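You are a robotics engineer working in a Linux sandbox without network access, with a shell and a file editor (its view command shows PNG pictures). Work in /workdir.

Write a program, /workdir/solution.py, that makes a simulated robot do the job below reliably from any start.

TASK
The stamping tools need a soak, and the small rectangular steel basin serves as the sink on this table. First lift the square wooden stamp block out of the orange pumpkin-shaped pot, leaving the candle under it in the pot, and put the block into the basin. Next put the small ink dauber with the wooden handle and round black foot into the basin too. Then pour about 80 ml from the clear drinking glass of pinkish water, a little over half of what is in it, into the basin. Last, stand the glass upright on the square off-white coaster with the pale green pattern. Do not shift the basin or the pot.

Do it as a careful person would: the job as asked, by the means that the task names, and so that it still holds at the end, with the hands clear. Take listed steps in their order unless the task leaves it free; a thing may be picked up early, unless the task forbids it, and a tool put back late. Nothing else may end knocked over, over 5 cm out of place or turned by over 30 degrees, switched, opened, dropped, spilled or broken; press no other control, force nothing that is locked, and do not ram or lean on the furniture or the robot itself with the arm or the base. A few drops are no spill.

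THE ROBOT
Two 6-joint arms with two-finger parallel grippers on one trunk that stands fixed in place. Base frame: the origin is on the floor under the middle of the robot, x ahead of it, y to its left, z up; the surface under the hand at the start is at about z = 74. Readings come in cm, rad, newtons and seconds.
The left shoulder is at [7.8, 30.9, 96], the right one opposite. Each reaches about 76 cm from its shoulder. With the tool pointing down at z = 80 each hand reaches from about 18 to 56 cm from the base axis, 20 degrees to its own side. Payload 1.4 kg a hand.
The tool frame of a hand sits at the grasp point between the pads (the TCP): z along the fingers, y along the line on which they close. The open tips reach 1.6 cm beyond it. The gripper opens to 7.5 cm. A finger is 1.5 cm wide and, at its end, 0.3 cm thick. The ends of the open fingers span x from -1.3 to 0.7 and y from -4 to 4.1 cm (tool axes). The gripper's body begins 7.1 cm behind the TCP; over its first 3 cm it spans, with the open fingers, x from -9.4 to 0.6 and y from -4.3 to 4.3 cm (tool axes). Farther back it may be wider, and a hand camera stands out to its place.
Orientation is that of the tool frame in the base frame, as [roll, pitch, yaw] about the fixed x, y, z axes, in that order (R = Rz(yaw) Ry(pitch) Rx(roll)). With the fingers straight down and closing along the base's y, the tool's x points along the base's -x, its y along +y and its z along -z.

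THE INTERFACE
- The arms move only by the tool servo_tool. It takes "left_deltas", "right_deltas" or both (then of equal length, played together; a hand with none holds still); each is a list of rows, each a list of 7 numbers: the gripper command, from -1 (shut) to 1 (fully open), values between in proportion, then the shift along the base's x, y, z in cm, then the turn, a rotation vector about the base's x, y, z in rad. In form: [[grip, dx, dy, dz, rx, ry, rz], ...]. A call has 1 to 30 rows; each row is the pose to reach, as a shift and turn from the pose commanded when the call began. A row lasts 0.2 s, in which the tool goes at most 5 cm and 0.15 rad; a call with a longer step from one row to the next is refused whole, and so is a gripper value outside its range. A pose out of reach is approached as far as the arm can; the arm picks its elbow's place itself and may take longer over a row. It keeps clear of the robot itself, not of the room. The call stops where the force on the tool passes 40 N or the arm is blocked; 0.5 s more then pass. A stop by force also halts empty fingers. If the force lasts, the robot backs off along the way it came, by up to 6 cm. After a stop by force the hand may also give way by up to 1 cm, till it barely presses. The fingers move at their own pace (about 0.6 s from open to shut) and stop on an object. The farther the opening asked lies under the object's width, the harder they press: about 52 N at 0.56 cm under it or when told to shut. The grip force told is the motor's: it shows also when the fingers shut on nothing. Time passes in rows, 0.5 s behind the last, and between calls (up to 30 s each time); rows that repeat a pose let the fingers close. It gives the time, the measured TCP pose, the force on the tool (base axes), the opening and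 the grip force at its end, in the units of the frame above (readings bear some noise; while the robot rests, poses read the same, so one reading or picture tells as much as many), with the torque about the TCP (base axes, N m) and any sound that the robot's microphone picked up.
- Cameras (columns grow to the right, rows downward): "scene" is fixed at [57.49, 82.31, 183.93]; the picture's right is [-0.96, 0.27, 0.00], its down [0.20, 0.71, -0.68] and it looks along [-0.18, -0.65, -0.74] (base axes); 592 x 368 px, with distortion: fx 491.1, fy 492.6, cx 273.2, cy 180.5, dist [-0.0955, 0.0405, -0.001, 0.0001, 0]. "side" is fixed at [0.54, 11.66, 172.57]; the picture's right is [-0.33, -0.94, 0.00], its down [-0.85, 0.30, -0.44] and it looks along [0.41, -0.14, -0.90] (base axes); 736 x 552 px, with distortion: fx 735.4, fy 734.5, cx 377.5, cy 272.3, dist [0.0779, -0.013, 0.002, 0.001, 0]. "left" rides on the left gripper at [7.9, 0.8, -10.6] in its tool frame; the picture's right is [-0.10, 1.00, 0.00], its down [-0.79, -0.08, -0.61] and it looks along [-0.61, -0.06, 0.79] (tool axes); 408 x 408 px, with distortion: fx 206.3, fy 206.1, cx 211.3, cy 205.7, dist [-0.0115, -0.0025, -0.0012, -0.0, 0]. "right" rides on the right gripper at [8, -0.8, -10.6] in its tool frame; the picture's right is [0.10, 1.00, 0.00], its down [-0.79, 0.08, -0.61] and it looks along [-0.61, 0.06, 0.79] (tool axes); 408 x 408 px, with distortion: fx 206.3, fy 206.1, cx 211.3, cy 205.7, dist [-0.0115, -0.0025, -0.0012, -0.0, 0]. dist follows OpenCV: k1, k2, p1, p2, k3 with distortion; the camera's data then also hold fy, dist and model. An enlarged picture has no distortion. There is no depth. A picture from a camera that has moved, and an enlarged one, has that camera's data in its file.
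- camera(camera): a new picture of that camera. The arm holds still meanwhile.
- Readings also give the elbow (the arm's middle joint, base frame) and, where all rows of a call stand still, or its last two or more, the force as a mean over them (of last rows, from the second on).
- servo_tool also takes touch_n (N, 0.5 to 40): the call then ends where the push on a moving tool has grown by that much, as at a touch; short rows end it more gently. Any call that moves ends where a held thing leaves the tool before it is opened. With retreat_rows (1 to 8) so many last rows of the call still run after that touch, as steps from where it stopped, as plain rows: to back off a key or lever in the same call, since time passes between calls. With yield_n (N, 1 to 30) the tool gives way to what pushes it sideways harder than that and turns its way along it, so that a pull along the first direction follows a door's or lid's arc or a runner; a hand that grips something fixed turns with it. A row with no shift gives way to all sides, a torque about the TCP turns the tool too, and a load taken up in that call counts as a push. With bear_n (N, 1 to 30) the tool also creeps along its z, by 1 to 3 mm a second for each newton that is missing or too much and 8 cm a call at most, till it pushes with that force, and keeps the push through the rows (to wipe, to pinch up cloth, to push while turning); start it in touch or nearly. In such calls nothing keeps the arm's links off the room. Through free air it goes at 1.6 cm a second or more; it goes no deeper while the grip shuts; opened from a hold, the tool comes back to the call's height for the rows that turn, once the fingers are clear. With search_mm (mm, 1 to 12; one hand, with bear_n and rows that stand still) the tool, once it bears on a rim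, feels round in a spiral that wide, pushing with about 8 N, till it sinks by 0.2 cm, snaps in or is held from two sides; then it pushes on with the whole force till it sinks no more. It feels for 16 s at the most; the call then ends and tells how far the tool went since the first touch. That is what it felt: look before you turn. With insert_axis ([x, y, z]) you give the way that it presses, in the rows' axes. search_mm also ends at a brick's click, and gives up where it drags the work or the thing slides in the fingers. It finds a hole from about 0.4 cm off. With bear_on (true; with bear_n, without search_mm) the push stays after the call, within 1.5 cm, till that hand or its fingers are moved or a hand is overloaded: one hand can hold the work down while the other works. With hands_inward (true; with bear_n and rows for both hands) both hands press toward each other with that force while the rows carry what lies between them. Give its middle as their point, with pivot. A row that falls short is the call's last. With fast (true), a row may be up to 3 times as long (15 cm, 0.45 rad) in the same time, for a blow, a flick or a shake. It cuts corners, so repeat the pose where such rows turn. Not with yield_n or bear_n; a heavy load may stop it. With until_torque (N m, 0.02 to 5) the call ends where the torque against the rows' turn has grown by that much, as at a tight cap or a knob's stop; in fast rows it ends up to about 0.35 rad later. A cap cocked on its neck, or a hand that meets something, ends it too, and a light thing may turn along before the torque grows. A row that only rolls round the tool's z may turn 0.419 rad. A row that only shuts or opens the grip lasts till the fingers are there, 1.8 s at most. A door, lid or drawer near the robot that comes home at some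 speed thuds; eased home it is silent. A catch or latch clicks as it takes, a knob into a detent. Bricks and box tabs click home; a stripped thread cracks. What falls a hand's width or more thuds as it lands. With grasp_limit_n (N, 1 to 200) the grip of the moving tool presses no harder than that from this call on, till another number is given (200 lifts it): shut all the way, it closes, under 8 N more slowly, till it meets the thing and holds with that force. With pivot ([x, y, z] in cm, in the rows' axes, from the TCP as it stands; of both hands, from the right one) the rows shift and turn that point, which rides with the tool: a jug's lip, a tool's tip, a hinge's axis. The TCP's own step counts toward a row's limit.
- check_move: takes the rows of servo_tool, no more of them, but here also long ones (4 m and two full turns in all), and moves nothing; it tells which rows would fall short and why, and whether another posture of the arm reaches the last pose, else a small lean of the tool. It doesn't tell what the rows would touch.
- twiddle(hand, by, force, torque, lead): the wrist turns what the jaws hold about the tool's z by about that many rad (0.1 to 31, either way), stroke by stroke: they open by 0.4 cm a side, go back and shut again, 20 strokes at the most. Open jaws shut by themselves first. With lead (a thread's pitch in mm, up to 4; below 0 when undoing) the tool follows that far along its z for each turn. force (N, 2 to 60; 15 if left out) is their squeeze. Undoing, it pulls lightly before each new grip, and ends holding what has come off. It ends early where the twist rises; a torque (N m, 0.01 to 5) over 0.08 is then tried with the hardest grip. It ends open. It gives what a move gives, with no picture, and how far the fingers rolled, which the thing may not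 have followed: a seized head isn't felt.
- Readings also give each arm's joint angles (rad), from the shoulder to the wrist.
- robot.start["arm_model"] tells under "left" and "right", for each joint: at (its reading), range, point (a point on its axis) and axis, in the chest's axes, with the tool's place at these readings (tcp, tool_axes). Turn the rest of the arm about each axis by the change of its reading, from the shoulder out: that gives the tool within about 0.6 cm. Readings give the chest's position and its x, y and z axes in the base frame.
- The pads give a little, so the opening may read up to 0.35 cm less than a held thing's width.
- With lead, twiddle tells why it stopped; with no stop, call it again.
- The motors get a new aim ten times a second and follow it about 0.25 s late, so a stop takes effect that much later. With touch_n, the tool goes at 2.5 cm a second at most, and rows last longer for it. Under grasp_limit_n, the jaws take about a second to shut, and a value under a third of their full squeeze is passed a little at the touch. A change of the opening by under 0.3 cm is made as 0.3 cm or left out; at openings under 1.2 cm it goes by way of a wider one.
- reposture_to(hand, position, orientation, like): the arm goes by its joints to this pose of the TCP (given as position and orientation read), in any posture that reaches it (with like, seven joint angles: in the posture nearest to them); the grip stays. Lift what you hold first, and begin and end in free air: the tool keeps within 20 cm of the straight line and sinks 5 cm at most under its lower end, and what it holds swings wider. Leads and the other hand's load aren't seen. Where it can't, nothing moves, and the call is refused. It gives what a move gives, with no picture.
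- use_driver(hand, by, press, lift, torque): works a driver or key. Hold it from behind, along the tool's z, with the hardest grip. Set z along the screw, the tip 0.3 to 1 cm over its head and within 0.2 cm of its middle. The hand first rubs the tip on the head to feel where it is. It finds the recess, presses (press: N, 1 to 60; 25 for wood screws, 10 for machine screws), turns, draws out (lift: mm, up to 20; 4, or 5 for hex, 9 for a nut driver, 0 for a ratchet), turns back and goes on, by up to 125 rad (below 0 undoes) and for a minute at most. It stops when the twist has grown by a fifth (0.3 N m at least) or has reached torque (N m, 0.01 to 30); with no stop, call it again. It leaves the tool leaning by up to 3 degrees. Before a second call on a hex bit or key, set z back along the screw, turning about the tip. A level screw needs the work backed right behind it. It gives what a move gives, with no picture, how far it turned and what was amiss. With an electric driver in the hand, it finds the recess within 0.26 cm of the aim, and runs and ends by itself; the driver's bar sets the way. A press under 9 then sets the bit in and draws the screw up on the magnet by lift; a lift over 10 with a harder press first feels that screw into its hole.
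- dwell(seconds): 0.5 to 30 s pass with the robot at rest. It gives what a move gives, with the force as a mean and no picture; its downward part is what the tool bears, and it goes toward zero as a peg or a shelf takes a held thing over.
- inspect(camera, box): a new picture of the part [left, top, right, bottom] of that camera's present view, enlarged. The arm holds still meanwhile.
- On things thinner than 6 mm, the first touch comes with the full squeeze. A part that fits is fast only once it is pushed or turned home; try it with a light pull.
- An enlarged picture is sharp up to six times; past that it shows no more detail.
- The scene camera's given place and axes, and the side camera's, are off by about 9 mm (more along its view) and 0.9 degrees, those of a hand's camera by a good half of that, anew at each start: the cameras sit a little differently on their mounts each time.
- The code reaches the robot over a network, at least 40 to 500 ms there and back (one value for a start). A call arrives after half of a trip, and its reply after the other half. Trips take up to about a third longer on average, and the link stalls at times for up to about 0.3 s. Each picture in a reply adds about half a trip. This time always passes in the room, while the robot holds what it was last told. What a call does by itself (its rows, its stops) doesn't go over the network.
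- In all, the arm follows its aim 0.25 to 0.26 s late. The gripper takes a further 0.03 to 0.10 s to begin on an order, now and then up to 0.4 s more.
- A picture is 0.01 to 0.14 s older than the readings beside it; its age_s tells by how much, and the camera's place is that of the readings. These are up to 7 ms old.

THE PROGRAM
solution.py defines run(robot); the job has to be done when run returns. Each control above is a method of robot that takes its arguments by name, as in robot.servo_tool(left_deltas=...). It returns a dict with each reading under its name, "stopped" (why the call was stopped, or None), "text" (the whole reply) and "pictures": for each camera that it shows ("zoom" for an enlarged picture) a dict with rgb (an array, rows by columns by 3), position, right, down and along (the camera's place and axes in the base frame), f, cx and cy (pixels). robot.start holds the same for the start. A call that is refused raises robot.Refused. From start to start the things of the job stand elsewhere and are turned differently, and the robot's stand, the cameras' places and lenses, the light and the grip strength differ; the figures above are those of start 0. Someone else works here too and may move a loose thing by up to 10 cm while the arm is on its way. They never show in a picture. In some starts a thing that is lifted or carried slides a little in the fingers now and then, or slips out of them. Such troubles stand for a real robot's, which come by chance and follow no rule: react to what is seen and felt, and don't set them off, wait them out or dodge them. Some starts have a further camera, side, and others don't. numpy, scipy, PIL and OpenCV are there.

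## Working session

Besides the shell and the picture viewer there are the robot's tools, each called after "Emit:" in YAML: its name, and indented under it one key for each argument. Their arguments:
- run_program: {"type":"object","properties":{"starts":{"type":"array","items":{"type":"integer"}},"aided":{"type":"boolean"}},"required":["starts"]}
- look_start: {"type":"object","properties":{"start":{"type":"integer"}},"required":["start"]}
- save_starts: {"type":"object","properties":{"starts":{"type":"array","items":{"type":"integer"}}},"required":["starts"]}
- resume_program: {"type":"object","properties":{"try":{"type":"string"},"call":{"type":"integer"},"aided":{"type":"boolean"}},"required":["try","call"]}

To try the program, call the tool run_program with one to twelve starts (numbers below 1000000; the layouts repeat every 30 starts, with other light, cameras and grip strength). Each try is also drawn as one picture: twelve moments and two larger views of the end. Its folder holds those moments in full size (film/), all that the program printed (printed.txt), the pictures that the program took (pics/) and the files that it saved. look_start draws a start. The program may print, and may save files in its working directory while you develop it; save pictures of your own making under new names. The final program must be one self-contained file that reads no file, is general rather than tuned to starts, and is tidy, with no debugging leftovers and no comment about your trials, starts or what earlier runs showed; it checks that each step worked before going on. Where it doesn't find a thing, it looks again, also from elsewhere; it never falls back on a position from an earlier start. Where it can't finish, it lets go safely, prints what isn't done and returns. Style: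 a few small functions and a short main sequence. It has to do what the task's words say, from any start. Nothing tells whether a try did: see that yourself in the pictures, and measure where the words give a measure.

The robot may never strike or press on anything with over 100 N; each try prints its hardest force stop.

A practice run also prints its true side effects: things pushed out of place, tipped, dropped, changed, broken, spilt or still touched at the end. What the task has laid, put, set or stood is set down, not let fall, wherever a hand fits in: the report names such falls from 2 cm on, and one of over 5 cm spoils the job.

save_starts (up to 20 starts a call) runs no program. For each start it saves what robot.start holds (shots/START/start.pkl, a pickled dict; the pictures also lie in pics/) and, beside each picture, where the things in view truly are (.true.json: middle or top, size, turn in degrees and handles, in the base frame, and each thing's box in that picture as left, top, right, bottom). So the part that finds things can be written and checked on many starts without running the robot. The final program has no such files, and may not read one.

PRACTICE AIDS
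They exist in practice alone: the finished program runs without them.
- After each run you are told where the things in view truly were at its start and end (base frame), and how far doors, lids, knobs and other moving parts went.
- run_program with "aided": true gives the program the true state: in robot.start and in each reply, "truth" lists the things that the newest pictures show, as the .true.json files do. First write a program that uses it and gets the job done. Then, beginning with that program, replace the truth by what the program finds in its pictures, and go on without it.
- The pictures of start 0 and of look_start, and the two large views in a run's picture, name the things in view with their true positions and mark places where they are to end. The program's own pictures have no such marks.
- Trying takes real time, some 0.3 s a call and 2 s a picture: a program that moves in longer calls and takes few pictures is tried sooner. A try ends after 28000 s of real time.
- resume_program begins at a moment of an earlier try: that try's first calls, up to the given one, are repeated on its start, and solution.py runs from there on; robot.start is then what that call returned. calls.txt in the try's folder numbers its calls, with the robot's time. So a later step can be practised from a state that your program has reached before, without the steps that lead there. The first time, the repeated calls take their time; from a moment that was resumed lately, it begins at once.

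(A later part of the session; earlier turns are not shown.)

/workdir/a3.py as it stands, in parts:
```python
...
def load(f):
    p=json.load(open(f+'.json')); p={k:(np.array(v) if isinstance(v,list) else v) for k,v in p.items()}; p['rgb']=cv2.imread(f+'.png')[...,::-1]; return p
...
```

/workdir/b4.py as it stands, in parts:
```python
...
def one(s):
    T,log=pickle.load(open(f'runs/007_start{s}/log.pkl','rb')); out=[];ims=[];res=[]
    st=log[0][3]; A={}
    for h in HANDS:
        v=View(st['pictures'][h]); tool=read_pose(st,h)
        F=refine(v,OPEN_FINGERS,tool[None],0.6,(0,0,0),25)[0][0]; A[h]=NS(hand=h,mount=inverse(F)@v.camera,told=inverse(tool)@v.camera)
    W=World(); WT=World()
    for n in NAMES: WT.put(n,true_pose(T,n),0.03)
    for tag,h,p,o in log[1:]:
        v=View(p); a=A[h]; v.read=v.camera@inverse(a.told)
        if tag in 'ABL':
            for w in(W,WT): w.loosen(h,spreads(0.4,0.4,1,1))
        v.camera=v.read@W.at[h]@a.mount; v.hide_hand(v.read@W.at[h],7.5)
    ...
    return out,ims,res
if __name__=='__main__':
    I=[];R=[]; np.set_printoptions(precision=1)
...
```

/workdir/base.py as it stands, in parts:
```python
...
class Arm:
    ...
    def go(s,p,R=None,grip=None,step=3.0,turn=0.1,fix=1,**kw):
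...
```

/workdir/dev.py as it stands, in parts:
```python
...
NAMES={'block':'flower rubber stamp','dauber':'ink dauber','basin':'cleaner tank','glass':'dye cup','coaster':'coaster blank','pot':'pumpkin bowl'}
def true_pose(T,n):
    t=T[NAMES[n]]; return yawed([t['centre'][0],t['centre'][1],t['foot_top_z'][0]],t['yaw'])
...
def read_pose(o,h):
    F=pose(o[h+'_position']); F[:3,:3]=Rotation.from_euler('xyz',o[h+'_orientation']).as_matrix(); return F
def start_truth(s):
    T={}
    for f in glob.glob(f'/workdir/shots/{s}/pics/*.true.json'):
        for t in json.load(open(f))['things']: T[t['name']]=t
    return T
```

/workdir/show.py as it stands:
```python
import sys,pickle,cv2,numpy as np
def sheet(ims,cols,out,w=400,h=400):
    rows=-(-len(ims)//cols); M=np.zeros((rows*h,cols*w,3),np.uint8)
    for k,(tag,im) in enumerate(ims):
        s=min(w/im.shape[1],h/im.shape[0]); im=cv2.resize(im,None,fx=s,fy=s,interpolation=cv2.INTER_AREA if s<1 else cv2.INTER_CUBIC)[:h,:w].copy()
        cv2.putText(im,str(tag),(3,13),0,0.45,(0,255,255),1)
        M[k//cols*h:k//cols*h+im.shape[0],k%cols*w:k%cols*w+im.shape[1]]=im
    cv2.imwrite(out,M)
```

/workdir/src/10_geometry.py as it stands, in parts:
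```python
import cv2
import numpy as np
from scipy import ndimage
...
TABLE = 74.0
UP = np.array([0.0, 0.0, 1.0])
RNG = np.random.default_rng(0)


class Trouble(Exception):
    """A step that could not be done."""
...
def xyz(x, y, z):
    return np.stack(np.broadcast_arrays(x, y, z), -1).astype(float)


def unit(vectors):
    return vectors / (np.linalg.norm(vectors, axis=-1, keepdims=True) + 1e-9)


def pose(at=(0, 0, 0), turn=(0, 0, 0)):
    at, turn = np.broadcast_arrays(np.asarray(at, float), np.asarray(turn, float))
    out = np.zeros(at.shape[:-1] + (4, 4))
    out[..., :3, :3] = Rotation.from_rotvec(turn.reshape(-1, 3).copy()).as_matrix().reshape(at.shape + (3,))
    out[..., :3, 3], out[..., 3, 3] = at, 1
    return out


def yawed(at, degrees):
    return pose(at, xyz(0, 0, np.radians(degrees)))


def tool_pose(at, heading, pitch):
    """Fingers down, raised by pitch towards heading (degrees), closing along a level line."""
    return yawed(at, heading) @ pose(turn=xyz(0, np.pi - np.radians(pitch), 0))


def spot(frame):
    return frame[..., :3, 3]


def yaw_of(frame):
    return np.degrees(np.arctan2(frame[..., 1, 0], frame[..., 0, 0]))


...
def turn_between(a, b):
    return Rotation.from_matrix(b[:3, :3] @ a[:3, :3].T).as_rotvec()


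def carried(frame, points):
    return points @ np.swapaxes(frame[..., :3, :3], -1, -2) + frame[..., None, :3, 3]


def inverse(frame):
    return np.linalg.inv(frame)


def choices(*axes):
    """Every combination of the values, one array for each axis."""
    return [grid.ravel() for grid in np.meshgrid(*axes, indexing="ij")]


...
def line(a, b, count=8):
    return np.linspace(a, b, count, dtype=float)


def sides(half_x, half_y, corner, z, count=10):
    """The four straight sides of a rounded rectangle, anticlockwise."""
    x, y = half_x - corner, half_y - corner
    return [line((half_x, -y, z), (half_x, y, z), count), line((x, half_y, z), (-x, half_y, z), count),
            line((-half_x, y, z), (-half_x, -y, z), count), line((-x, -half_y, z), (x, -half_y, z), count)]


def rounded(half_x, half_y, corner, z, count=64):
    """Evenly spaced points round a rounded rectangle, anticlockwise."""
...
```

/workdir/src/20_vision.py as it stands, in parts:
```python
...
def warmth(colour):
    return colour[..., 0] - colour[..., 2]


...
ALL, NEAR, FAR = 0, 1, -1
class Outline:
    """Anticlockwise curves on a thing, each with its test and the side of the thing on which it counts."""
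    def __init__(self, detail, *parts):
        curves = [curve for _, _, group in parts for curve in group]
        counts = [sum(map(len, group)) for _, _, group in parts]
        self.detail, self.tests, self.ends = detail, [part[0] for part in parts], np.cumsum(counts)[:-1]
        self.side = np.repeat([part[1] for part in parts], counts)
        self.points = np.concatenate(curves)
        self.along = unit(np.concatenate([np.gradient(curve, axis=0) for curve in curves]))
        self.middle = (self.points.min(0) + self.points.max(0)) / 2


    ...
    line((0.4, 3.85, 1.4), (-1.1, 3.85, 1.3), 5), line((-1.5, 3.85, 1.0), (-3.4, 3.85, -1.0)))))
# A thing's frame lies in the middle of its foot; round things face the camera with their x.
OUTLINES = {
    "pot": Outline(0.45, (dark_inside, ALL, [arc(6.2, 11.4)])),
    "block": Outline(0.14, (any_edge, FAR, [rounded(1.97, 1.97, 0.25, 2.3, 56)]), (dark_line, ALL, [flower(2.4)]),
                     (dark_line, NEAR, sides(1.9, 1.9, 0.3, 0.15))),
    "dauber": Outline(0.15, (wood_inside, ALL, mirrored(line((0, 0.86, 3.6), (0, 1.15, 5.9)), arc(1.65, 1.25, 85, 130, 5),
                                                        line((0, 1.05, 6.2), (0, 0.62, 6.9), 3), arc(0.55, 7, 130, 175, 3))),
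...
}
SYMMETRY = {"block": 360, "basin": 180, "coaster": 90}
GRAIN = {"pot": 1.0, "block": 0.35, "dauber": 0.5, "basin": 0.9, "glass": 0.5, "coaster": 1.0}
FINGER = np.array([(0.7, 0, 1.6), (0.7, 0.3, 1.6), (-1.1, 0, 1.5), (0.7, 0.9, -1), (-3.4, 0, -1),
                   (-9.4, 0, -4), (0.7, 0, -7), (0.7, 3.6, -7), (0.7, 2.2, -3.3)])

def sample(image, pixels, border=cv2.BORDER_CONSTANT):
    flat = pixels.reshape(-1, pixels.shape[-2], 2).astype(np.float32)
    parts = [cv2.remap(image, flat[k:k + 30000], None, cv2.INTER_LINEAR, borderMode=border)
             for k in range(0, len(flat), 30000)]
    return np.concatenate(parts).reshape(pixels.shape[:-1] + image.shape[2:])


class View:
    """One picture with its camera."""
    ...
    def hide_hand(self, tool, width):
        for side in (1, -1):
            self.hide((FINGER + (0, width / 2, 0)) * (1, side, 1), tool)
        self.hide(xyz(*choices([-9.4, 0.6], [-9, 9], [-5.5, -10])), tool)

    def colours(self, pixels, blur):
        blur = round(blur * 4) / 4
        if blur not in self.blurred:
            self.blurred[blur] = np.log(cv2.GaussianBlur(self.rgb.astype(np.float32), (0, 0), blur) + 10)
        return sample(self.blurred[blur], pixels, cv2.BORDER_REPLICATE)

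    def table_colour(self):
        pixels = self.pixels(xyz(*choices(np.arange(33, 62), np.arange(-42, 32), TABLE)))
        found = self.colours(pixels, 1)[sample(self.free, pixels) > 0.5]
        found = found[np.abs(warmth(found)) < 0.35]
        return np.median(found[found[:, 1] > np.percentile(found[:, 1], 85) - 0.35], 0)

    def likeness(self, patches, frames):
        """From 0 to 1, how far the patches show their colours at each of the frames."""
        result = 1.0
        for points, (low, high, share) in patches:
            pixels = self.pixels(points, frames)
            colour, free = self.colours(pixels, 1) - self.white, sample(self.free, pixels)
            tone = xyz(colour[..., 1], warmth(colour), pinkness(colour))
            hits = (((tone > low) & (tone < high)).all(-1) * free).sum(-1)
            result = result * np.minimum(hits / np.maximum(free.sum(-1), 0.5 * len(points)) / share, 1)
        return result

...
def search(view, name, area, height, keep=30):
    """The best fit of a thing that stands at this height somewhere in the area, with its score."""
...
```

```bash
cd /workdir && python3 - <<'E'
s=open('src/20_vision.py').read()
s=s.replace("        self.middle = (self.points.min(0) + self.points.max(0)) / 2\n","        self.middle = xyz(0, 0, self.points[:, 2].mean())\n")
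s=s.replace("# A thing's frame lies","TABLE_EDGE = Outline(0.6, (steel_outside, ALL, [line((0, 20, 0), (0, -35, 0), 40)]))\n# A thing's frame lies")
open('src/20_vision.py','w').write(s)
E
cat > src/30_world.py <<'E'
# ---------------------------------------------------------------- where things are

HANDS = ("left", "right")
EYES = (*HANDS, "side", "scene")
WHOLE_TABLE = np.array([(28, 74), (-50, 38)])
CANDLE_TOP, BASIN_FLOOR = TABLE + 7.5, TABLE + 0.7
PERIOD = {"block": 90, "basin": 180, "coaster": 90}
# The least score of a find, and how well it tells distance (as a share of it), tilt and turn (degrees).
SIGHTING = {"pot": (0.45, 0.025, 999, 999), "dauber": (0.5, 0.025, 999, 999), "coaster": (0.5, 0.012, 999, 1.5),
            "basin": (0.42, 0.008, 1.5, 1), "glass": (0.24, 0.015, 999, 999), "block": (0.55, 0.02, 999, 2)}


def spreads(shift, rise, tilt, spin):
    return np.diag(np.square([shift, shift, rise, *np.radians([tilt, tilt, spin])]))


class World:
    """A Kalman filter over the poses of the things and over the errors of the hands and cameras."""

    def __init__(self):
        self.fix, self.at, self.edge = {eye: pose() for eye in EYES}, {}, 27.0
        self.slots = {name: np.arange(6) + 6 * k for k, name in enumerate([*EYES, *OUTLINES])}
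        self.cover = np.zeros((6 * len(self.slots),) * 2)
        for eye in EYES:
            self.loosen(eye, spreads(0.7, 0.7, 3, 3) if eye in HANDS else spreads(0.7, 1.2, 0.7, 0.7))

    def loosen(self, name, spread):
        self.cover[np.ix_(self.slots[name], self.slots[name])] += spread

    def put(self, name, frame, doubt):
        self.at[name] = yawed(spot(frame), yaw_of(frame))
        self.cover[self.slots[name]] = self.cover[:, self.slots[name]] = 0
        self.loosen(name, spreads(doubt, 0.1, 0, 5 * doubt))

    def height(self, name):
        return spot(self.at[name])[2] if name in self.at else CANDLE_TOP if name == "block" else TABLE

    def aim(self, view):
        view.camera = view.read @ self.fix[view.eye] @ view.mount

    def misfit(self, name, seen, view):
        """How a sighting differs from the expected one, the slope of that over all errors, and its weight."""
        middle, period = pose(OUTLINES[name].middle), PERIOD.get(name, 1)
        seen = seen @ yawed((0, 0, 0), period * round((yaw_of(self.at[name]) - yaw_of(seen)) / period)) @ middle
        sight = spot(inverse(seen) @ view.camera)

        def gap(step):
            camera = view.read @ self.fix[view.eye] @ pose(step[:3], step[3:6]) @ view.mount
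            miss = inverse(seen) @ view.camera @ inverse(camera) @ self.at[name] @ pose(step[6:9], step[9:]) @ middle
            return np.r_[spot(miss), turn_between(pose(), miss)]

        miss, slope = gap(np.zeros(12)), np.zeros((6, len(self.cover)))
        slope[:, np.r_[self.slots[view.eye], self.slots[name]]] = np.transpose([gap(1e-4 * e) - miss for e in np.eye(12)]) / 1e-4
        _, share, tilt, spin = SIGHTING[name]
        pixel = np.linalg.norm(sight) / view.lens[0, 0]
        blur = 0.05 + (0.6 + 0.8 * (name in ("pot", "dauber"))) * pixel
        noise = spreads(blur, blur, tilt * (1 + 6 * pixel), spin * (1 + 6 * pixel))
        noise[:3, :3] += (share + 0.05 * pixel) ** 2 * np.outer(sight, sight)
        return miss, slope, inverse(slope @ self.cover @ slope.T + noise)

    def expects(self, name, seen, view):
        if name not in self.at:
            return False
        miss, _, weight = self.misfit(name, seen, view)
        return miss @ weight @ miss < 36

    def take_in(self, name, seen, view):
        if not self.expects(name, seen, view):
            self.put(name, yawed(xyz(*spot(seen)[:2], self.height(name)), yaw_of(seen)), 10)
        miss, slope, weight = self.misfit(name, seen, view)
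        gain = self.cover @ slope.T @ weight
        self.cover -= gain @ slope @ self.cover
        for poses in (self.fix, self.at):
            for key in poses:
                step = -(gain @ miss)[self.slots[key]]
                poses[key] = poses[key] @ pose(step[:3], step[3:])
        self.aim(view)


def around(frame, reach):
    return spot(frame)[:2, None] + (-reach, reach)


class Eye:
    """A camera, with the way in which it finds things and brings the world up to date."""

    def __init__(self, robot, world, name):
        self.robot, self.world, self.name = robot, world, name
        self.told = self.mount = pose()
        self.white = np.log(np.full(3, 190.0))

    def mask(self, view):
        """A fixed camera has nothing of its own in the way."""

    def view_of(self, picture):
        view = View(picture)
        view.eye, view.read, view.mount = self.name, view.camera @ inverse(self.told), self.mount
        self.world.aim(view)
        self.mask(view)
        return view

    def view(self):
        view = self.view_of(self.robot.camera(camera=self.name)["pictures"][self.name])
        view.white = self.white = view.table_colour(self.white)
        return view

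    def zoom(self, view, points):
        """An enlarged picture of these points."""
        pixels, size = view.pixels(points), np.array(view.rgb.shape[1::-1])
        half = np.minimum(size * max(0.12, 0.68 * (np.ptp(pixels, axis=0) / size).max()), size / 2)
        middle = np.clip((pixels.min(0) + pixels.max(0)) / 2, half, size - half)
        box = [int(edge) for edge in (*(middle - half), *(middle + half))]
        close = self.view_of(self.robot.inspect(camera=self.name, box=box)["pictures"]["zoom"])
        rays = xyz(*choices(*np.linspace((20, 20), size - 20, 15).T), 1) @ inverse(close.lens).T
        spots = carried(close.camera, 30 * rays)
        close.white = view.white + np.median(close.colours(close.pixels(spots), 1) - view.colours(view.pixels(spots), 1), 0)
        return close

    def confirm(self, view, name, frame):
        close = self.zoom(view, carried(frame, HULLS[name]))
        frame, score = search(close, name, around(frame, 3), self.world.height(name))
        if score > SIGHTING[name][0]:
            self.world.take_in(name, frame, close)
            self.world.aim(view)
        return score > SIGHTING[name][0]

    def find(self, view, name, wanted):
        """Seeks a thing where it should be, and a wanted one ever farther off; tells whether it was found."""
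        world, least = self.world, SIGHTING[name][0]
        areas = [around(world.at[name], reach) for reach in (4, 14)] if name in world.at else []
        for area in areas + [WHOLE_TABLE] if wanted else areas[:1]:
            frame, score = search(view, name, area, world.height(name))
            if wanted and score > 0.55 * least and self.confirm(view, name, frame):
                return True
            if score > 1.1 * least and world.expects(name, frame, view):
                world.take_in(name, frame, view)
                return True
        return False

    def look(self, *wanted):
        """Takes a picture; gives those of the wanted things that it shows."""
        view, at = self.view(), self.world.at
        others = [name for name in at if name not in wanted and view.shows(OUTLINES[name].points, at[name]) > 0.95]
        return [name for name in [*others, *wanted] if self.find(view, name, name in wanted) and name in wanted]

    def find_table_edge(self):
        view, xs = self.view(), np.arange(38, 20, -0.25)
        scores = view.score(TABLE_EDGE, pose(xyz(xs, 0, TABLE)), 3)
        if scores.max() > 0.25:
            self.world.edge = xs[np.argmax(scores > 0.75 * scores.max())] - 0.4


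E
python3 - <<'E'
s=open('/workdir/src/20_vision.py').read()
a=s.index('    def table_colour'); b=s.index('    def likeness')
s=s[:a]+'''    def shows(self, points, frames):
        return sample(self.free, self.pixels(points, frames)).mean(-1)

    def table_colour(self, otherwise):
        pixels = self.pixels(xyz(*choices(np.arange(33, 64), np.arange(-46, 36), TABLE)))
        found = self.colours(pixels, 1)[sample(self.free, pixels) > 0.5]
        found = found[np.abs(warmth(found)) < 0.4]
        if len(found) < 30:
            return otherwise
        return np.median(found[found[:, 1] > np.percentile(found[:, 1], 85) - 0.35], 0)

'''+s[b:]
s=s.replace('''SYMMETRY = {''','''HULLS = {
    "pot": np.concatenate([arc(9.2, 5, count=12), arc(7, 11.6, count=12)]),
    "block": np.concatenate([side for z in (0, 2.4) for side in sides(2, 2, 0, z, 3)]),
    "dauber": np.concatenate([arc(radius, z, 0, 330, 12) for radius, z in ((1.7, 0), (1.7, 1.3), (1.15, 6), (0.6, 7))]),
    "basin": np.concatenate([rounded(7.5, 5, 1.2, z, 24) for z in (0, 6)]),
    "glass": np.concatenate([arc(3.95, z, 0, 340, 18) for z in (0, 3, 6, 9.2)]),
    "coaster": rounded(4.8, 4.8, 0.1, 0.6, 24),
}
SYMMETRY = {''')
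s=s.replace("(0.7, 0.9, -1), (-3.4, 0, -1),\n                   (-9.4, 0, -4), (0.7, 0, -7), (0.7, 3.6, -7), (0.7, 2.2, -3.3)])","(0.7, 0.9, -1), (-3.4, 0, -1),\n                   (-9.4, 0, -4), (0.7, 0, -7), (0.7, 2.5, -7), (0.7, 2.4, -5)])")
open('/workdir/src/20_vision.py','w').write(s)
E
cat > src/40_plan.py <<'E'
# ---------------------------------------------------------------- planning
# Poses are chosen from many candidates by a risk that grows as a joint nears its end or as the hand
# or its load nears something in the room.

# Things as upright solids: half length, half width, rounding and height.
SOLIDS = [("pot", 0, 0, 9.2, 9), ("pot", 0, 0, 7.8, 11.6), ("basin", 6.3, 3.8, 1.2, 6), ("glass", 0, 0, 4, 9.2),
          ("dauber", 0, 0, 1.7, 1.3), ("dauber", 0, 0, 1.2, 7), ("block", 1.8, 1.8, 0.2, 2.4)]
HOLLOWS = {"pot": [(0, 0, 5.9, 11.6)], "basin": [(6.2, 3.7, 1.1, 6), (5.9, 3.4, 1.0, 2.2)]}
# A finger from tip to root: z, its front and back x, and its thickness.
FINGER_CUTS = [(1.6, 0.7, -1, 0.3), (0.8, 0.7, -1.7, 0.4), (0, 0.7, -2.3, 0.5), (-1, 0.7, -3.4, 0.7), (-2, 0.8, -4.7, 1.05),
               (-3, 0.9, -6, 1.4), (-4, 1, -9.4, 1.8), (-5, 1, -9.4, 2.1), (-6.5, 1.1, -9.4, 2.2)]
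# The gripper's body and its camera as balls: middle and radius.
BODY = np.array([(x, y, -8.6, 1.5) for x in (-0.7, -8) for y in (-3, 3)]
                + [(-4.4, 0, -13, 3.5), (8, 0, -10.6, 2.4), (4, 0, -12.5, 2.2)])


def arm_shape(hand, tools):
    """For read tool poses: how far (rad) the joints are from their ends, and the middles of the wrist's motors."""
    x, z = tools[..., :3, 0], tools[..., :3, 2]
    wrist = spot(tools) - 16.66 * z - 4.4 * x
    arm = wrist - (6, 30 if hand == "left" else -30, 96)
    out = unit(arm * (1, 1, 0))
    pitch = np.arctan2((z * out).sum(-1), -z[..., 2])[..., None]
    link, across = np.sin(pitch) * out - np.cos(pitch) * UP, np.cos(pitch) * out + np.sin(pitch) * UP
    ahead, rise = ((arm - 7.38 * link) * out).sum(-1) - 2, (arm - 7.38 * link)[..., 2]
    stretch = np.hypot(ahead, rise)
    bend = np.arccos(np.clip((stretch ** 2 - 26.4 ** 2 - 25.22 ** 2) / (2 * 26.4 * 25.22), -1, 1))
    shoulder = np.arctan2(ahead, rise) - np.arctan2(25.22 * np.sin(bend), 26.4 + 25.22 * np.cos(bend))
    flex = np.pi - pitch[..., 0] - shoulder - bend - 0.24
    sway = np.arcsin(np.clip((z * np.cross(UP, out)).sum(-1), -1, 1))
    roll = np.arccos(np.clip(-(across * x).sum(-1), -1, 1))
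    room = np.min([(50.8 - stretch) / 12, 2.5 - bend, 1.53 - np.abs(flex), 1.3 - np.abs(sway), 2.05 - roll,
                   shoulder + 0.9, (ahead - 6) / 20], 0)
    return room, np.stack([wrist, wrist - 7.38 * link, wrist + 6 * across, wrist + 10.5 * across], -2)


def finger_points(width):
    points = np.array([(x, width / 2 + thick, z) for z, front, back, thick in FINGER_CUTS
                       for x in (front, (front + back) / 2, back)])
    return np.concatenate([points, points * (1, -1, 1)])


def gaps(world, points, skip=(), inside=None):
    """How far the points are from each obstacle; with inside, they must keep within that thing's hollow."""
    x, y, z = points[..., 0] - world.edge, points[..., 1], points[..., 2]
    shelves = np.maximum(30 - x + np.clip(0.2 * (118 - z), 0, 1.5), 108.8 - z)
    boxes = np.max([36.5 - x, z - 91.5, -10 - y], 0)
    found = [z - TABLE + 2, shelves, boxes, np.maximum(42 - x, z - 84), np.maximum(points[..., 0] - 15, z - 92)]
    solids = [(name, 1, *size) for name, *size in SOLIDS if name in world.at and name not in (*skip, inside)]
    for name, sign, half_x, half_y, radius, top in solids + [(inside, -1, *size) for size in HOLLOWS.get(inside, [])]:
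        local = (points - spot(world.at[name])) @ world.at[name][:3, :3]
        beyond = np.abs(local[..., :2]) - (half_x, half_y)
        level = np.linalg.norm(np.maximum(beyond, 0), axis=-1) + np.minimum(beyond.max(-1), 0) - radius
        found.append(np.maximum(sign * level, local[..., 2] - top))
    return np.array(found)


def risk(arm, tools, width, load=None, skip=(), inside=None, margin=0.6):
    """About 1 for a pose that just keeps its margins, and far more for one that doesn't."""
    room, motors = arm_shape(arm.name, tools @ inverse(arm.world.fix[arm.name]))
    parts = [(carried(tools, finger_points(width)), 0), (carried(tools, BODY[:, :3]), BODY[:, 3]), (motors, 3.4)]
    if load:
        parts.append((carried(tools @ load[1], HULLS[load[0]]), 0))
        skip = (*skip, load[0])
    points = np.concatenate([part for part, _ in parts], -2)
    radii = np.concatenate([radius + np.zeros(part.shape[-2]) for part, radius in parts])
    clear = (gaps(arm.world, points, skip, inside) - radii).min(-1)
    return steep((margin - clear) / (0.2 + margin / 4)).sum(0) + steep((0.07 - room) / 0.045)


def steep(value):
    return np.exp(np.minimum(value, 4)) * np.maximum(value - 3, 1)


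def raised(tools, height, back=0):
    """The poses moved up, and back along their heading."""
    ahead = np.cross(tools[..., :3, 1], UP)
    return pose(np.asarray(height, float)[..., None] * UP - np.asarray(back, float)[..., None] * unit(ahead)) @ tools


def between(start, end, shares):
    shares = np.asarray(shares)[:, None]
    frames = pose(turn=shares * turn_between(start, end)) @ start
    frames[:, :3, 3] = spot(start) + shares * (spot(end) - spot(start))
    return frames


def route(arm, goal):
    """Waypoints to the goal: across at the height and the distance from the robot that are safest."""
    start, best = arm.tool, []
    for top, pull, side in zip(*choices([0, 88, 91, 94, 97, 101, 105], [0, 4, 9, 15], [-8, 0, 8])):
        vias = [pose((-pull, side, max(top - spot(end)[2], 0))) @ end for end in (start, goal)]
        legs = list(zip([start, *vias], [*vias, goal]))
        tools = np.concatenate([between(a, b, np.arange(1, count + 1) / count) for (a, b), count in zip(legs, (5, 14, 5))])
        length = sum(np.linalg.norm(spot(b) - spot(a)) for a, b in legs)
        best.append((risk(arm, tools[:-1], arm.width, arm.load, margin=1.8).sum() + 0.04 * length, len(best), vias))
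    return [*min(best)[2], goal]


def viewpoint(arm, name, goal):
    """A pose near the goal from which the hand's camera has the thing in full view."""
    up, back, side = choices(np.arange(2, 21, 2), np.arange(0, 19, 3), np.arange(-9, 10, 3))
    tools = raised(goal, up, back) @ pose(xyz(0, side, 0))
    blank = arm.blank_view()
    shown = blank.shows(1.15 * HULLS[name], inverse(tools) @ arm.world.at[name])
    cost = risk(arm, tools, arm.width, arm.load, margin=2.2) + 12 * (1 - shown) + 0.06 * np.linalg.norm([up, back, side], axis=0)
    return tools[np.argmin(cost)]


E
python3 - <<'E'
import sys; sys.path.insert(0,'/workdir')
from dev import *
for s in [2,4,8,10,13,20,23,29]:
    T,log=pickle.load(open(f'runs/007_start{s}/log.pkl','rb'))
    tag,h,p,o=log[1]; v=View(p); v.hide_hand(read_pose(o,h),7.5); v.white=v.table_colour(0)
    F,sc=search(v,'coaster',((24,60),(-48,0)),TABLE); G,sc=search(v,'dauber',((24,60),(-28,20)),TABLE)
    off=(spot(F)-spot(true_pose(T,'coaster'))+spot(G)-spot(true_pose(T,'dauber')))/2
    xs=np.arange(40,20,-0.25); L=v.score(TABLE_EDGE,pose(xyz(xs,0,TABLE+off[2])),3)
    print(s,T['pumpkin bowl']['centre'][0],round(xs[np.argmax(L>0.75*L.max())]-0.4-off[0],1),round(xs[np.argmax(L)]-off[0],1),L.max().round(2),L[::4].round(1))
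E
```

```text
2 47.0 34.1 34.0 0.47 [-0.1 -0.1 -0.1 -0.   0.2  0.5  0.  -0.5 -0.4 -0.   0.1  0.1  0.2  0.3 -0.1 -0.1 -0.1 -0.4 -0.1  0. ]
4 42.0 29.0 29.1 0.59 [-0.2 -0.1 -0.2 -0.1 -0.2 -0.2 -0.1 -0.1 -0.1 -0.1  0.2  0.5 -0.4 -0.1 -0.2  0.1  0.4  0.  -0.3 -0.1]
8 42.0 28.3 28.4 0.88 [-0.1 -0.1 -0.1 -0.1 -0.4 -0.3 -0.2 -0.1 -0.1  0.1  0.9 -1.  -0.1 -0.1  0.2  0.3  0.  -0.3 -0.  -0.1]
10 42.0 24.2 24.4 0.53 [-0.2 -0.2 -0.2 -0.2 -0.1 -0.1 -0.1 -0.   0.4  0.2 -0.2  0.1  0.   0.5  0.2 -0.1 -0.1 -0.   0.   0. ]
13 47.0 33.4 33.6 0.8 [-0.2 -0.2 -0.1 -0.  -0.1  0.   0.6  0.1 -0.6 -0.2 -0.3 -0.1  0.3  0.2  0.1  0.3 -0.2 -0.1 -0.  -0.2]
20 42.0 23.8 24.2 0.41 [-0.  -0.1 -0.1 -0.1 -0.1 -0.1 -0.1  0.   0.3 -0.1  0.3  0.1 -0.4  0.   0.4  0.2 -0.2 -0.2 -0.   0.1]
23 42.0 28.5 28.7 0.66 [ 0.1 -0.  -0.1 -0.3 -0.1 -0.1 -0.  -0.1 -0.1 -0.  -0.2 -0.2 -0.1 -0.1 -0.   0.5 -0.4 -0.2 -0.4  0.1]
29 47.0 33.6 33.5 0.91 [-0.  -0.1 -0.  -0.  -0.  -0.1 -0.   0.9 -0.7 -0.3 -0.5 -0.2 -0.2 -0.   0.   0.1  0.2  0.2 -0.2 -0. ]
```

```bash
cd /workdir && python3 - <<'E'
s=open('src/30_world.py').read()
a=s.index('    def find_table_edge')
s=s[:a]+'''    def find_table_edge(self):
        view, xs = self.view(), np.arange(38, 20, -0.25)
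        scores = np.max([view.score(TABLE_EDGE, yawed(xyz(xs, 0, TABLE), yaw), 3) for yaw in np.arange(-4, 4.1, 0.5)], 0)
        if scores.max() > 0.4:
            self.world.edge = xs[np.argmax(scores > 0.8 * scores.max())] - 0.3


'''
s=s.replace("{}, 27.0","{}, 28.0")
open('src/30_world.py','w').write(s)
s=open('src/40_plan.py').read()
s=s.replace("36.5 - x","36 - x").replace("42 - x","41.5 - x")
a=s.index('    parts = [(carried(tools, finger'); b=s.index('def steep')
s=s[:a]+'''    points = finger_points(width)
    if load:
        points, skip = np.concatenate([points, carried(load[1], HULLS[load[0]])]), (*skip, load[0])
    fingers = gaps(arm.world, carried(tools, points), skip, inside).min(-1)
    body = gaps(arm.world, np.concatenate([carried(tools, BODY[:, :3]), motors], -2), skip) - np.r_[BODY[:, 3], [3.4] * 4]
    clear = np.concatenate([fingers, body.min(-1)])
    return steep((margin - clear) / (0.2 + margin / 4)).sum(0) + steep((0.07 - room) / 0.045)


'''+s[b:]
s=s.replace("found = [z - TABLE + 2,","found = [z - TABLE + 3,")
s+='''# For each thing: the height at which it is held, the spot on the pads, the opening to come in with,
# the widths that tell it is held, and how far above it the hand takes its last look.
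Grip = namedtuple("Grip", "height pad opening widths hover")
GRIPS = {"block": Grip(1.8, (-0.3, 0, 0.7), 5.8, (3.4, 4.6), 4.0),
         "dauber": Grip(6.0, (-0.3, 0, 0.7), 4.8, (1.5, 2.7), 3.5),
         "glass": Grip(8.2, (0, 0, 0), 3.6, (0.2, 1.8), 4.0)}
HEADINGS = np.arange(-110, 111, 10.0)
LIP = np.array([3.9, 0, 9.2])


def hold(name, pitch, side=0):
    """The thing's pose in the tool frame; the glass is pinched by the wall on that side of it."""
    grip = GRIPS[name]
    at = xyz(abs(side) * (pitch - 35) / 40, 3.8 * side, grip.height)
    return inverse(tool_pose(at, 0, pitch) @ pose(np.negative(grip.pad)))


def cheapest(costs, *options):
    best = np.argmin(costs)
    return (costs[best], *(option[best] for option in options))


def awkward(arm, tools):
    """A slight preference for headings along the arm."""
    along = unit((spot(tools) - (6, 30 if arm.name == "left" else -30, 0)) * (1, 1, 0))
    return 0.5 * (1 - (np.cross(tools[..., :3, 1], UP) * along).sum(-1))


def within(world, name, vessel):
    if name not in world.at or vessel not in world.at:
        return False
    local = np.abs(spot(inverse(world.at[vessel]) @ world.at[name]))
    return bool(np.hypot(*local[:2]) < 6 if vessel == "pot" else local[0] < 7 and local[1] < 4.5)


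def plan_pick(arm, name, held):
    world, grip = arm.world, GRIPS[name]
    headings = yaw_of(world.at[name]) + np.arange(0, 360, 90) if name == "block" else HEADINGS
    tools = yawed(spot(world.at[name]), headings) @ inverse(held)
    inside = "pot" if within(world, name, "pot") else None
    costs = sum(risk(arm, raised(tools, up), grip.opening, skip=[name], inside=inside) for up in (0, grip.hover))
    return cheapest(costs + awkward(arm, tools), tools)


def plan_into_basin(arm, name, held):
    """The block goes near the middle and the dauber towards a corner, out of the water's way."""
    u, v, heading = choices(np.arange(-4.5, 4.6, 1.5 if name == "block" else 0.9), np.arange(-2, 2.1, 1), HEADINGS)
    at = carried(arm.world.at["basin"], xyz(u, v, BASIN_FLOOR - TABLE))
    tools, width = yawed(at, heading) @ inverse(held), GRIPS[name].widths[1]
    costs = sum(risk(arm, raised(tools, up), width, (name, held), inside="basin") for up in (0, 7))
    return cheapest(costs + awkward(arm, tools) + (0 if name == "block" else 1.2 - 0.6 * np.abs(v)), tools)


def plan_onto_coaster(arm, held):
    tools = yawed(spot(arm.world.at["coaster"]) + 0.6 * UP, HEADINGS) @ inverse(held)
    costs = sum(risk(arm, raised(tools, up), GRIPS["glass"].opening, ("glass", held)) for up in (0, 4))
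    return cheapest(costs + awkward(arm, tools), tools)


def pouring(spout, turn, tilt, held):
    """The tool pose that tips the glass along the spout's x, its lip above the spout and its lowest edge level with it."""
    lift = pose(xyz(0, 0, LIP[2] * np.cos(np.radians(tilt))), xyz(0, np.radians(tilt), 0))
    return spout @ lift @ pose(-LIP) @ yawed((0, 0, 0), turn) @ inverse(held)


def plan_pour(arm, held):
    """Water creeps back along the glass, so all of its underside has to be over the basin."""
    world, side = arm.world, np.sign(spot(inverse(held))[1])
    way, skew, v, turn, low = choices([0, 180], np.arange(-30, 31, 10), [-1, 0, 1], side * np.arange(30, 151, 12), [7.5, 9])
    spouts = world.at["basin"] @ yawed((0, 0, 0), way) @ yawed(xyz(0, v, low), skew) @ pose((3.4, 0, 0))
    drips = carried(spouts, line((2, 0, 0), (-8.7, 0, 0), 12))
    margin = ((7.3, 4.8) - np.abs(carried(inverse(world.at["basin"]), drips)[..., :2])).min((1, 2))
    costs = 2 * steep((1.3 - margin) / 0.5) + 0.1 * low + 0.003 * np.abs(np.abs(turn) - 90)
    if within(world, "dauber", "basin"):
        costs += steep((1.8 - np.linalg.norm((drips - spot(world.at["dauber"]))[..., :2], axis=-1).min(1)) / 0.6)
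    for tilt in (0, 30, 55, 72):
        costs += risk(arm, pouring(spouts, turn, tilt, held), 1, ("glass", held), margin=0.9)
    return cheapest(costs, spouts, turn)


def choose_grip(arms, name):
    """The arm and the hold with which the thing is best taken and then brought where it must go."""
    options = []
    for arm in arms:
        for pitch, side in zip(*choices(np.arange(10, 66, 5), [-1, 1] if name == "glass" else [0])):
            held = hold(name, pitch, side)
            cost = plan_pick(arm, name, held)[0] + 0.02 * abs(pitch - 30)
            if cost < min([300, *(option[0] for option in options)]):
                cost += (plan_pour(arm, held)[0] + plan_onto_coaster(arm, held)[0] if side
                         else plan_into_basin(arm, name, held)[0])
                options.append((cost, len(options), arm, held))
    if not options:
        raise Trouble(f"the {name} is out of reach")
    return min(options)[2:]


'''
open('src/40_plan.py','w').write(s)
s=open('src/10_geometry.py').read()
s=s.replace("import cv2\n","from collections import namedtuple\n\nimport cv2\n").replace("RNG = np.random.default_rng(0)\n","")
open('src/10_geometry.py','w').write(s)
E
cat > c1.py <<'E'
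from dev import *
from types import SimpleNamespace as NS
from multiprocessing import Pool
def hp(t):
    a=np.cross(t[:3,1],UP); return 'h%4.0f p%3.0f'%(np.degrees(np.arctan2(a[1],a[0])),np.degrees(np.arccos(-t[2,2])))
def one(s):
    T=start_truth(s); W=World(); W.edge=T['pumpkin bowl']['centre'][0]-13.7
    for n in NAMES: W.put(n,true_pose(T,n),0.1)
    arms=[NS(name=h,world=W) for h in HANDS[::-1]]; o=f'{s:2d}'; t0=time.time()
    for n in ('block','dauber'):
        arm,held=choose_grip(arms,n); c1,t1=plan_pick(arm,n,held); c2,t2=plan_into_basin(arm,n,held)
        W.put(n,t2@held,0.1); l=spot(inverse(W.at['basin'])@W.at[n])
        o+=f' |{n[0]} {arm.name[0]} {c1:4.1f} {hp(t1)} {c2:4.1f} {hp(t2)[:5]} {l[0]:4.1f} {l[1]:2.0f}'
    arm,held=choose_grip(arms,'glass'); c1,t1=plan_pick(arm,'glass',held); c2,sp,turn=plan_pour(arm,held); c3,t3=plan_onto_coaster(arm,held)
    o+=f' |g {arm.name[0]} {c1:4.1f} {hp(t1)} {c2:4.1f} d{yaw_of(sp):4.0f} t{turn:4.0f} z{sp[2,3]:.1f} {c3:4.1f} {hp(t3)[:5]} {time.time()-t0:.0f}s'
    return o
if __name__=='__main__':
    for o in Pool(2).imap(one,range(30)): print(o,flush=True)
E
OMP_NUM_THREADS=1 python3 c1.py
```

```text
 0 |b l  0.5 h   0 p 25  0.9 h -10  1.5  0 |d l  0.0 h -50 p 30  0.8 h -30 -3.6 -1 |g r  0.1 h  10 p 35  2.8 d-130 t 102 z83.0  0.1 h -10 14s
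 1 |b l  0.4 h   0 p 20  0.9 h   0 -3.0  0 |d r  0.3 h  60 p 35  0.7 h  20  2.7  1 |g r  0.0 h   0 p 40  3.0 d 150 t-114 z83.0  0.0 h  20 13s
 2 |b l  1.5 h   0 p 40  0.6 h -10 -1.5  1 |d r  0.0 h  40 p 35  0.9 h  20  3.6 -1 |g r  0.0 h  10 p 65  2.0 d -68 t  90 z83.0  0.0 h  10 10s
 3 |b l  0.6 h   0 p 25  0.3 h -20 -1.5  0 |d l  0.0 h -60 p 30  0.9 h -40  3.6 -1 |g r  0.4 h  80 p 30  2.0 d -80 t  90 z83.0  0.1 h -20 13s
 4 |b l  1.5 h   0 p 40  1.0 h -20  1.5  1 |d r  0.0 h  40 p 50  0.8 h  20 -3.6  1 |g r  0.0 h -10 p 60  2.0 d 102 t -78 z83.0  0.2 h  40 14s
 5 |b l  0.8 h   0 p 30  1.4 h  10 -3.0  0 |d r  0.2 h  60 p 35  0.7 h  20  2.7  1 |g r  0.0 h   0 p 55  3.7 d 160 t-102 z83.0  0.2 h  70 13s
 6 |b r  1.6 h  90 p 35  4.0 h -30 -1.5  1 |d r  0.0 h  30 p 45  0.9 h  10  3.6 -2 |g r  0.0 h  10 p 65  2.0 d -55 t 102 z83.0  0.2 h -30 14s
 7 |b r  1.6 h  90 p 35  0.5 h  10  1.5 -1 |d r  0.0 h  20 p 35  0.8 h  10 -3.6  1 |g r  0.0 h   0 p 60  2.0 d -55 t  90 z83.0  0.1 h -30 14s
 8 |b r  1.6 h  90 p 35  6.5 h -10 -1.5  0 |d r  0.0 h  20 p 45  0.9 h   0  3.6 -1 |g r  0.0 h   0 p 60  2.4 d -67 t 102 z83.0  0.2 h -60 14s
 9 |b l  1.0 h   0 p 35  0.4 h -20  0.0 -1 |d l  0.0 h -60 p 35  1.3 h -30 -4.5  2 |g r  0.0 h  20 p 45  1.7 d -92 t  90 z83.0  0.1 h -30 14s
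10 |b l  0.4 h   0 p 20  0.6 h -60  1.5  0 |d r  0.1 h  70 p 30  0.8 h  40 -3.6 -1 |g r  0.0 h -10 p 50  3.6 d 175 t-102 z83.0  0.1 h  30 13s
11 |b l  0.3 h   0 p 10  0.6 h   0  3.0  0 |d l  0.0 h -50 p 30  0.7 h -20 -2.7  1 |g r  0.2 h -10 p 60  4.8 d 168 t-102 z83.0  0.0 h  20 13s
12 |b l  0.2 h   0 p 10  0.6 h   0  0.0 -0 |d r  0.0 h  50 p 30  1.5 h  20  4.5 -2 |g r  0.0 h -10 p 60  2.5 d 175 t-102 z83.0  0.2 h  50 14s
13 |b l  1.0 h   0 p 35  2.8 h -10  1.5 -1 |d r  0.2 h  80 p 30  0.8 h  10 -3.6  1 |g r  0.0 h  10 p 55  2.0 d -56 t  90 z83.0  0.2 h -20 11s
14 |b l  0.3 h   0 p 15  1.2 h -20 -3.0  0 |d l  0.0 h -50 p 40  0.8 h -20  2.7 -1 |g r  0.0 h  10 p 65  4.7 d 158 t-102 z83.0  0.2 h  70 16s
15 |b l  1.0 h   0 p 35  1.2 h -80 -1.5 -1 |d l  0.0 h -40 p 55  1.0 h -40  3.6 -1 |g r  0.3 h  70 p 55 23.8 d-138 t 114 z83.0  0.0 h -10 15s
16 |b l  0.2 h   0 p 10  0.6 h -10  0.0  0 |d l  0.0 h -40 p 30  1.5 h   0  4.5 -2 |g r  0.0 h   0 p 50  2.5 d 167 t-102 z83.0  0.1 h  40 14s
17 |b l  1.1 h   0 p 35  3.0 h -60  1.5  1 |d r  0.0 h  30 p 40  0.9 h  10 -3.6 -1 |g r  0.0 h   0 p 55  3.4 d 151 t-102 z83.0  0.2 h  40 16s
18 |b l  0.4 h   0 p 20  1.7 h -20  3.0  0 |d r  0.0 h  40 p 35  0.8 h  30 -2.7  1 |g r  0.0 h  10 p 65  3.1 d 168 t-102 z83.0  0.2 h  50 15s
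19 |b r  5.4 h  90 p 45  5.2 h   0 -1.5 -1 |d r  0.0 h  40 p 45  1.0 h  10  3.6  1 |g r  0.0 h  10 p 65  3.7 d  88 t -90 z83.0  0.1 h  30 14s
20 |b l  0.5 h   0 p 25  0.8 h  10  1.5  0 |d r  0.0 h  40 p 35  0.9 h  20 -3.6  1 |g r  0.0 h  20 p 50  2.0 d -65 t 102 z83.0  0.1 h   0 15s
21 |b l  1.0 h   0 p 35  2.5 h  10  1.5 -1 |d r  0.0 h  60 p 45  0.8 h  10 -3.6  1 |g r  0.0 h  10 p 55  2.3 d -64 t 102 z83.0  0.1 h -10 13s
22 |b l  1.5 h   0 p 40  8.4 h  10  0.0  0 |d r  0.0 h  50 p 50  1.4 h  10 -4.5 -2 |g l  0.1 h -60 p 65  2.5 d  70 t -90 z83.0  0.0 h -60 16s
23 |b l  0.4 h   0 p 20  0.2 h -70  1.5  0 |d r  0.0 h  30 p 30  0.8 h  30 -3.6 -1 |g r  0.0 h  10 p 55  2.1 d  -2 t  66 z83.0  0.2 h -30 12s
24 |b l  1.1 h   0 p 35  2.2 h -20 -1.5 -0 |d r  0.0 h  40 p 50  0.9 h  30  3.6  1 |g r  0.0 h  10 p 65  2.0 d -47 t  90 z83.0  0.0 h  20 9s
25 |b l  0.7 h   0 p 30  1.0 h   0 -0.0  1 |d l  0.0 h -40 p 30  1.2 h -10 -4.5 -2 |g r  0.3 h  80 p 50  2.2 d-123 t 102 z83.0  0.1 h  20 14s
26 |b r  5.4 h  90 p 45  1.5 h  60  1.5 -1 |d r  0.0 h  40 p 40  0.9 h  10 -3.6  1 |g r  0.0 h   0 p 65  3.8 d 154 t-102 z83.0  0.1 h  50 11s
27 |b l  0.4 h   0 p 20  0.9 h -10  3.0  0 |d r  0.4 h  50 p 35  0.7 h  30 -2.7 -1 |g r  0.0 h  10 p 35  2.7 d 150 t-114 z83.0  0.0 h  20 13s
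28 |b l  1.5 h   0 p 40  0.5 h -10 -1.5 -1 |d l  0.0 h -40 p 40  0.9 h -10  3.6  1 |g r  0.1 h  20 p 65  3.1 d-111 t  90 z83.0  0.2 h -40 11s
29 |b l  0.7 h   0 p 30  0.5 h -40  1.5  1 |d l  0.0 h -50 p 35  0.8 h -10 -3.6 -1 |g r  0.0 h  20 p 60  6.1 d-104 t 102 z83.0  0.1 h -10 10s
```

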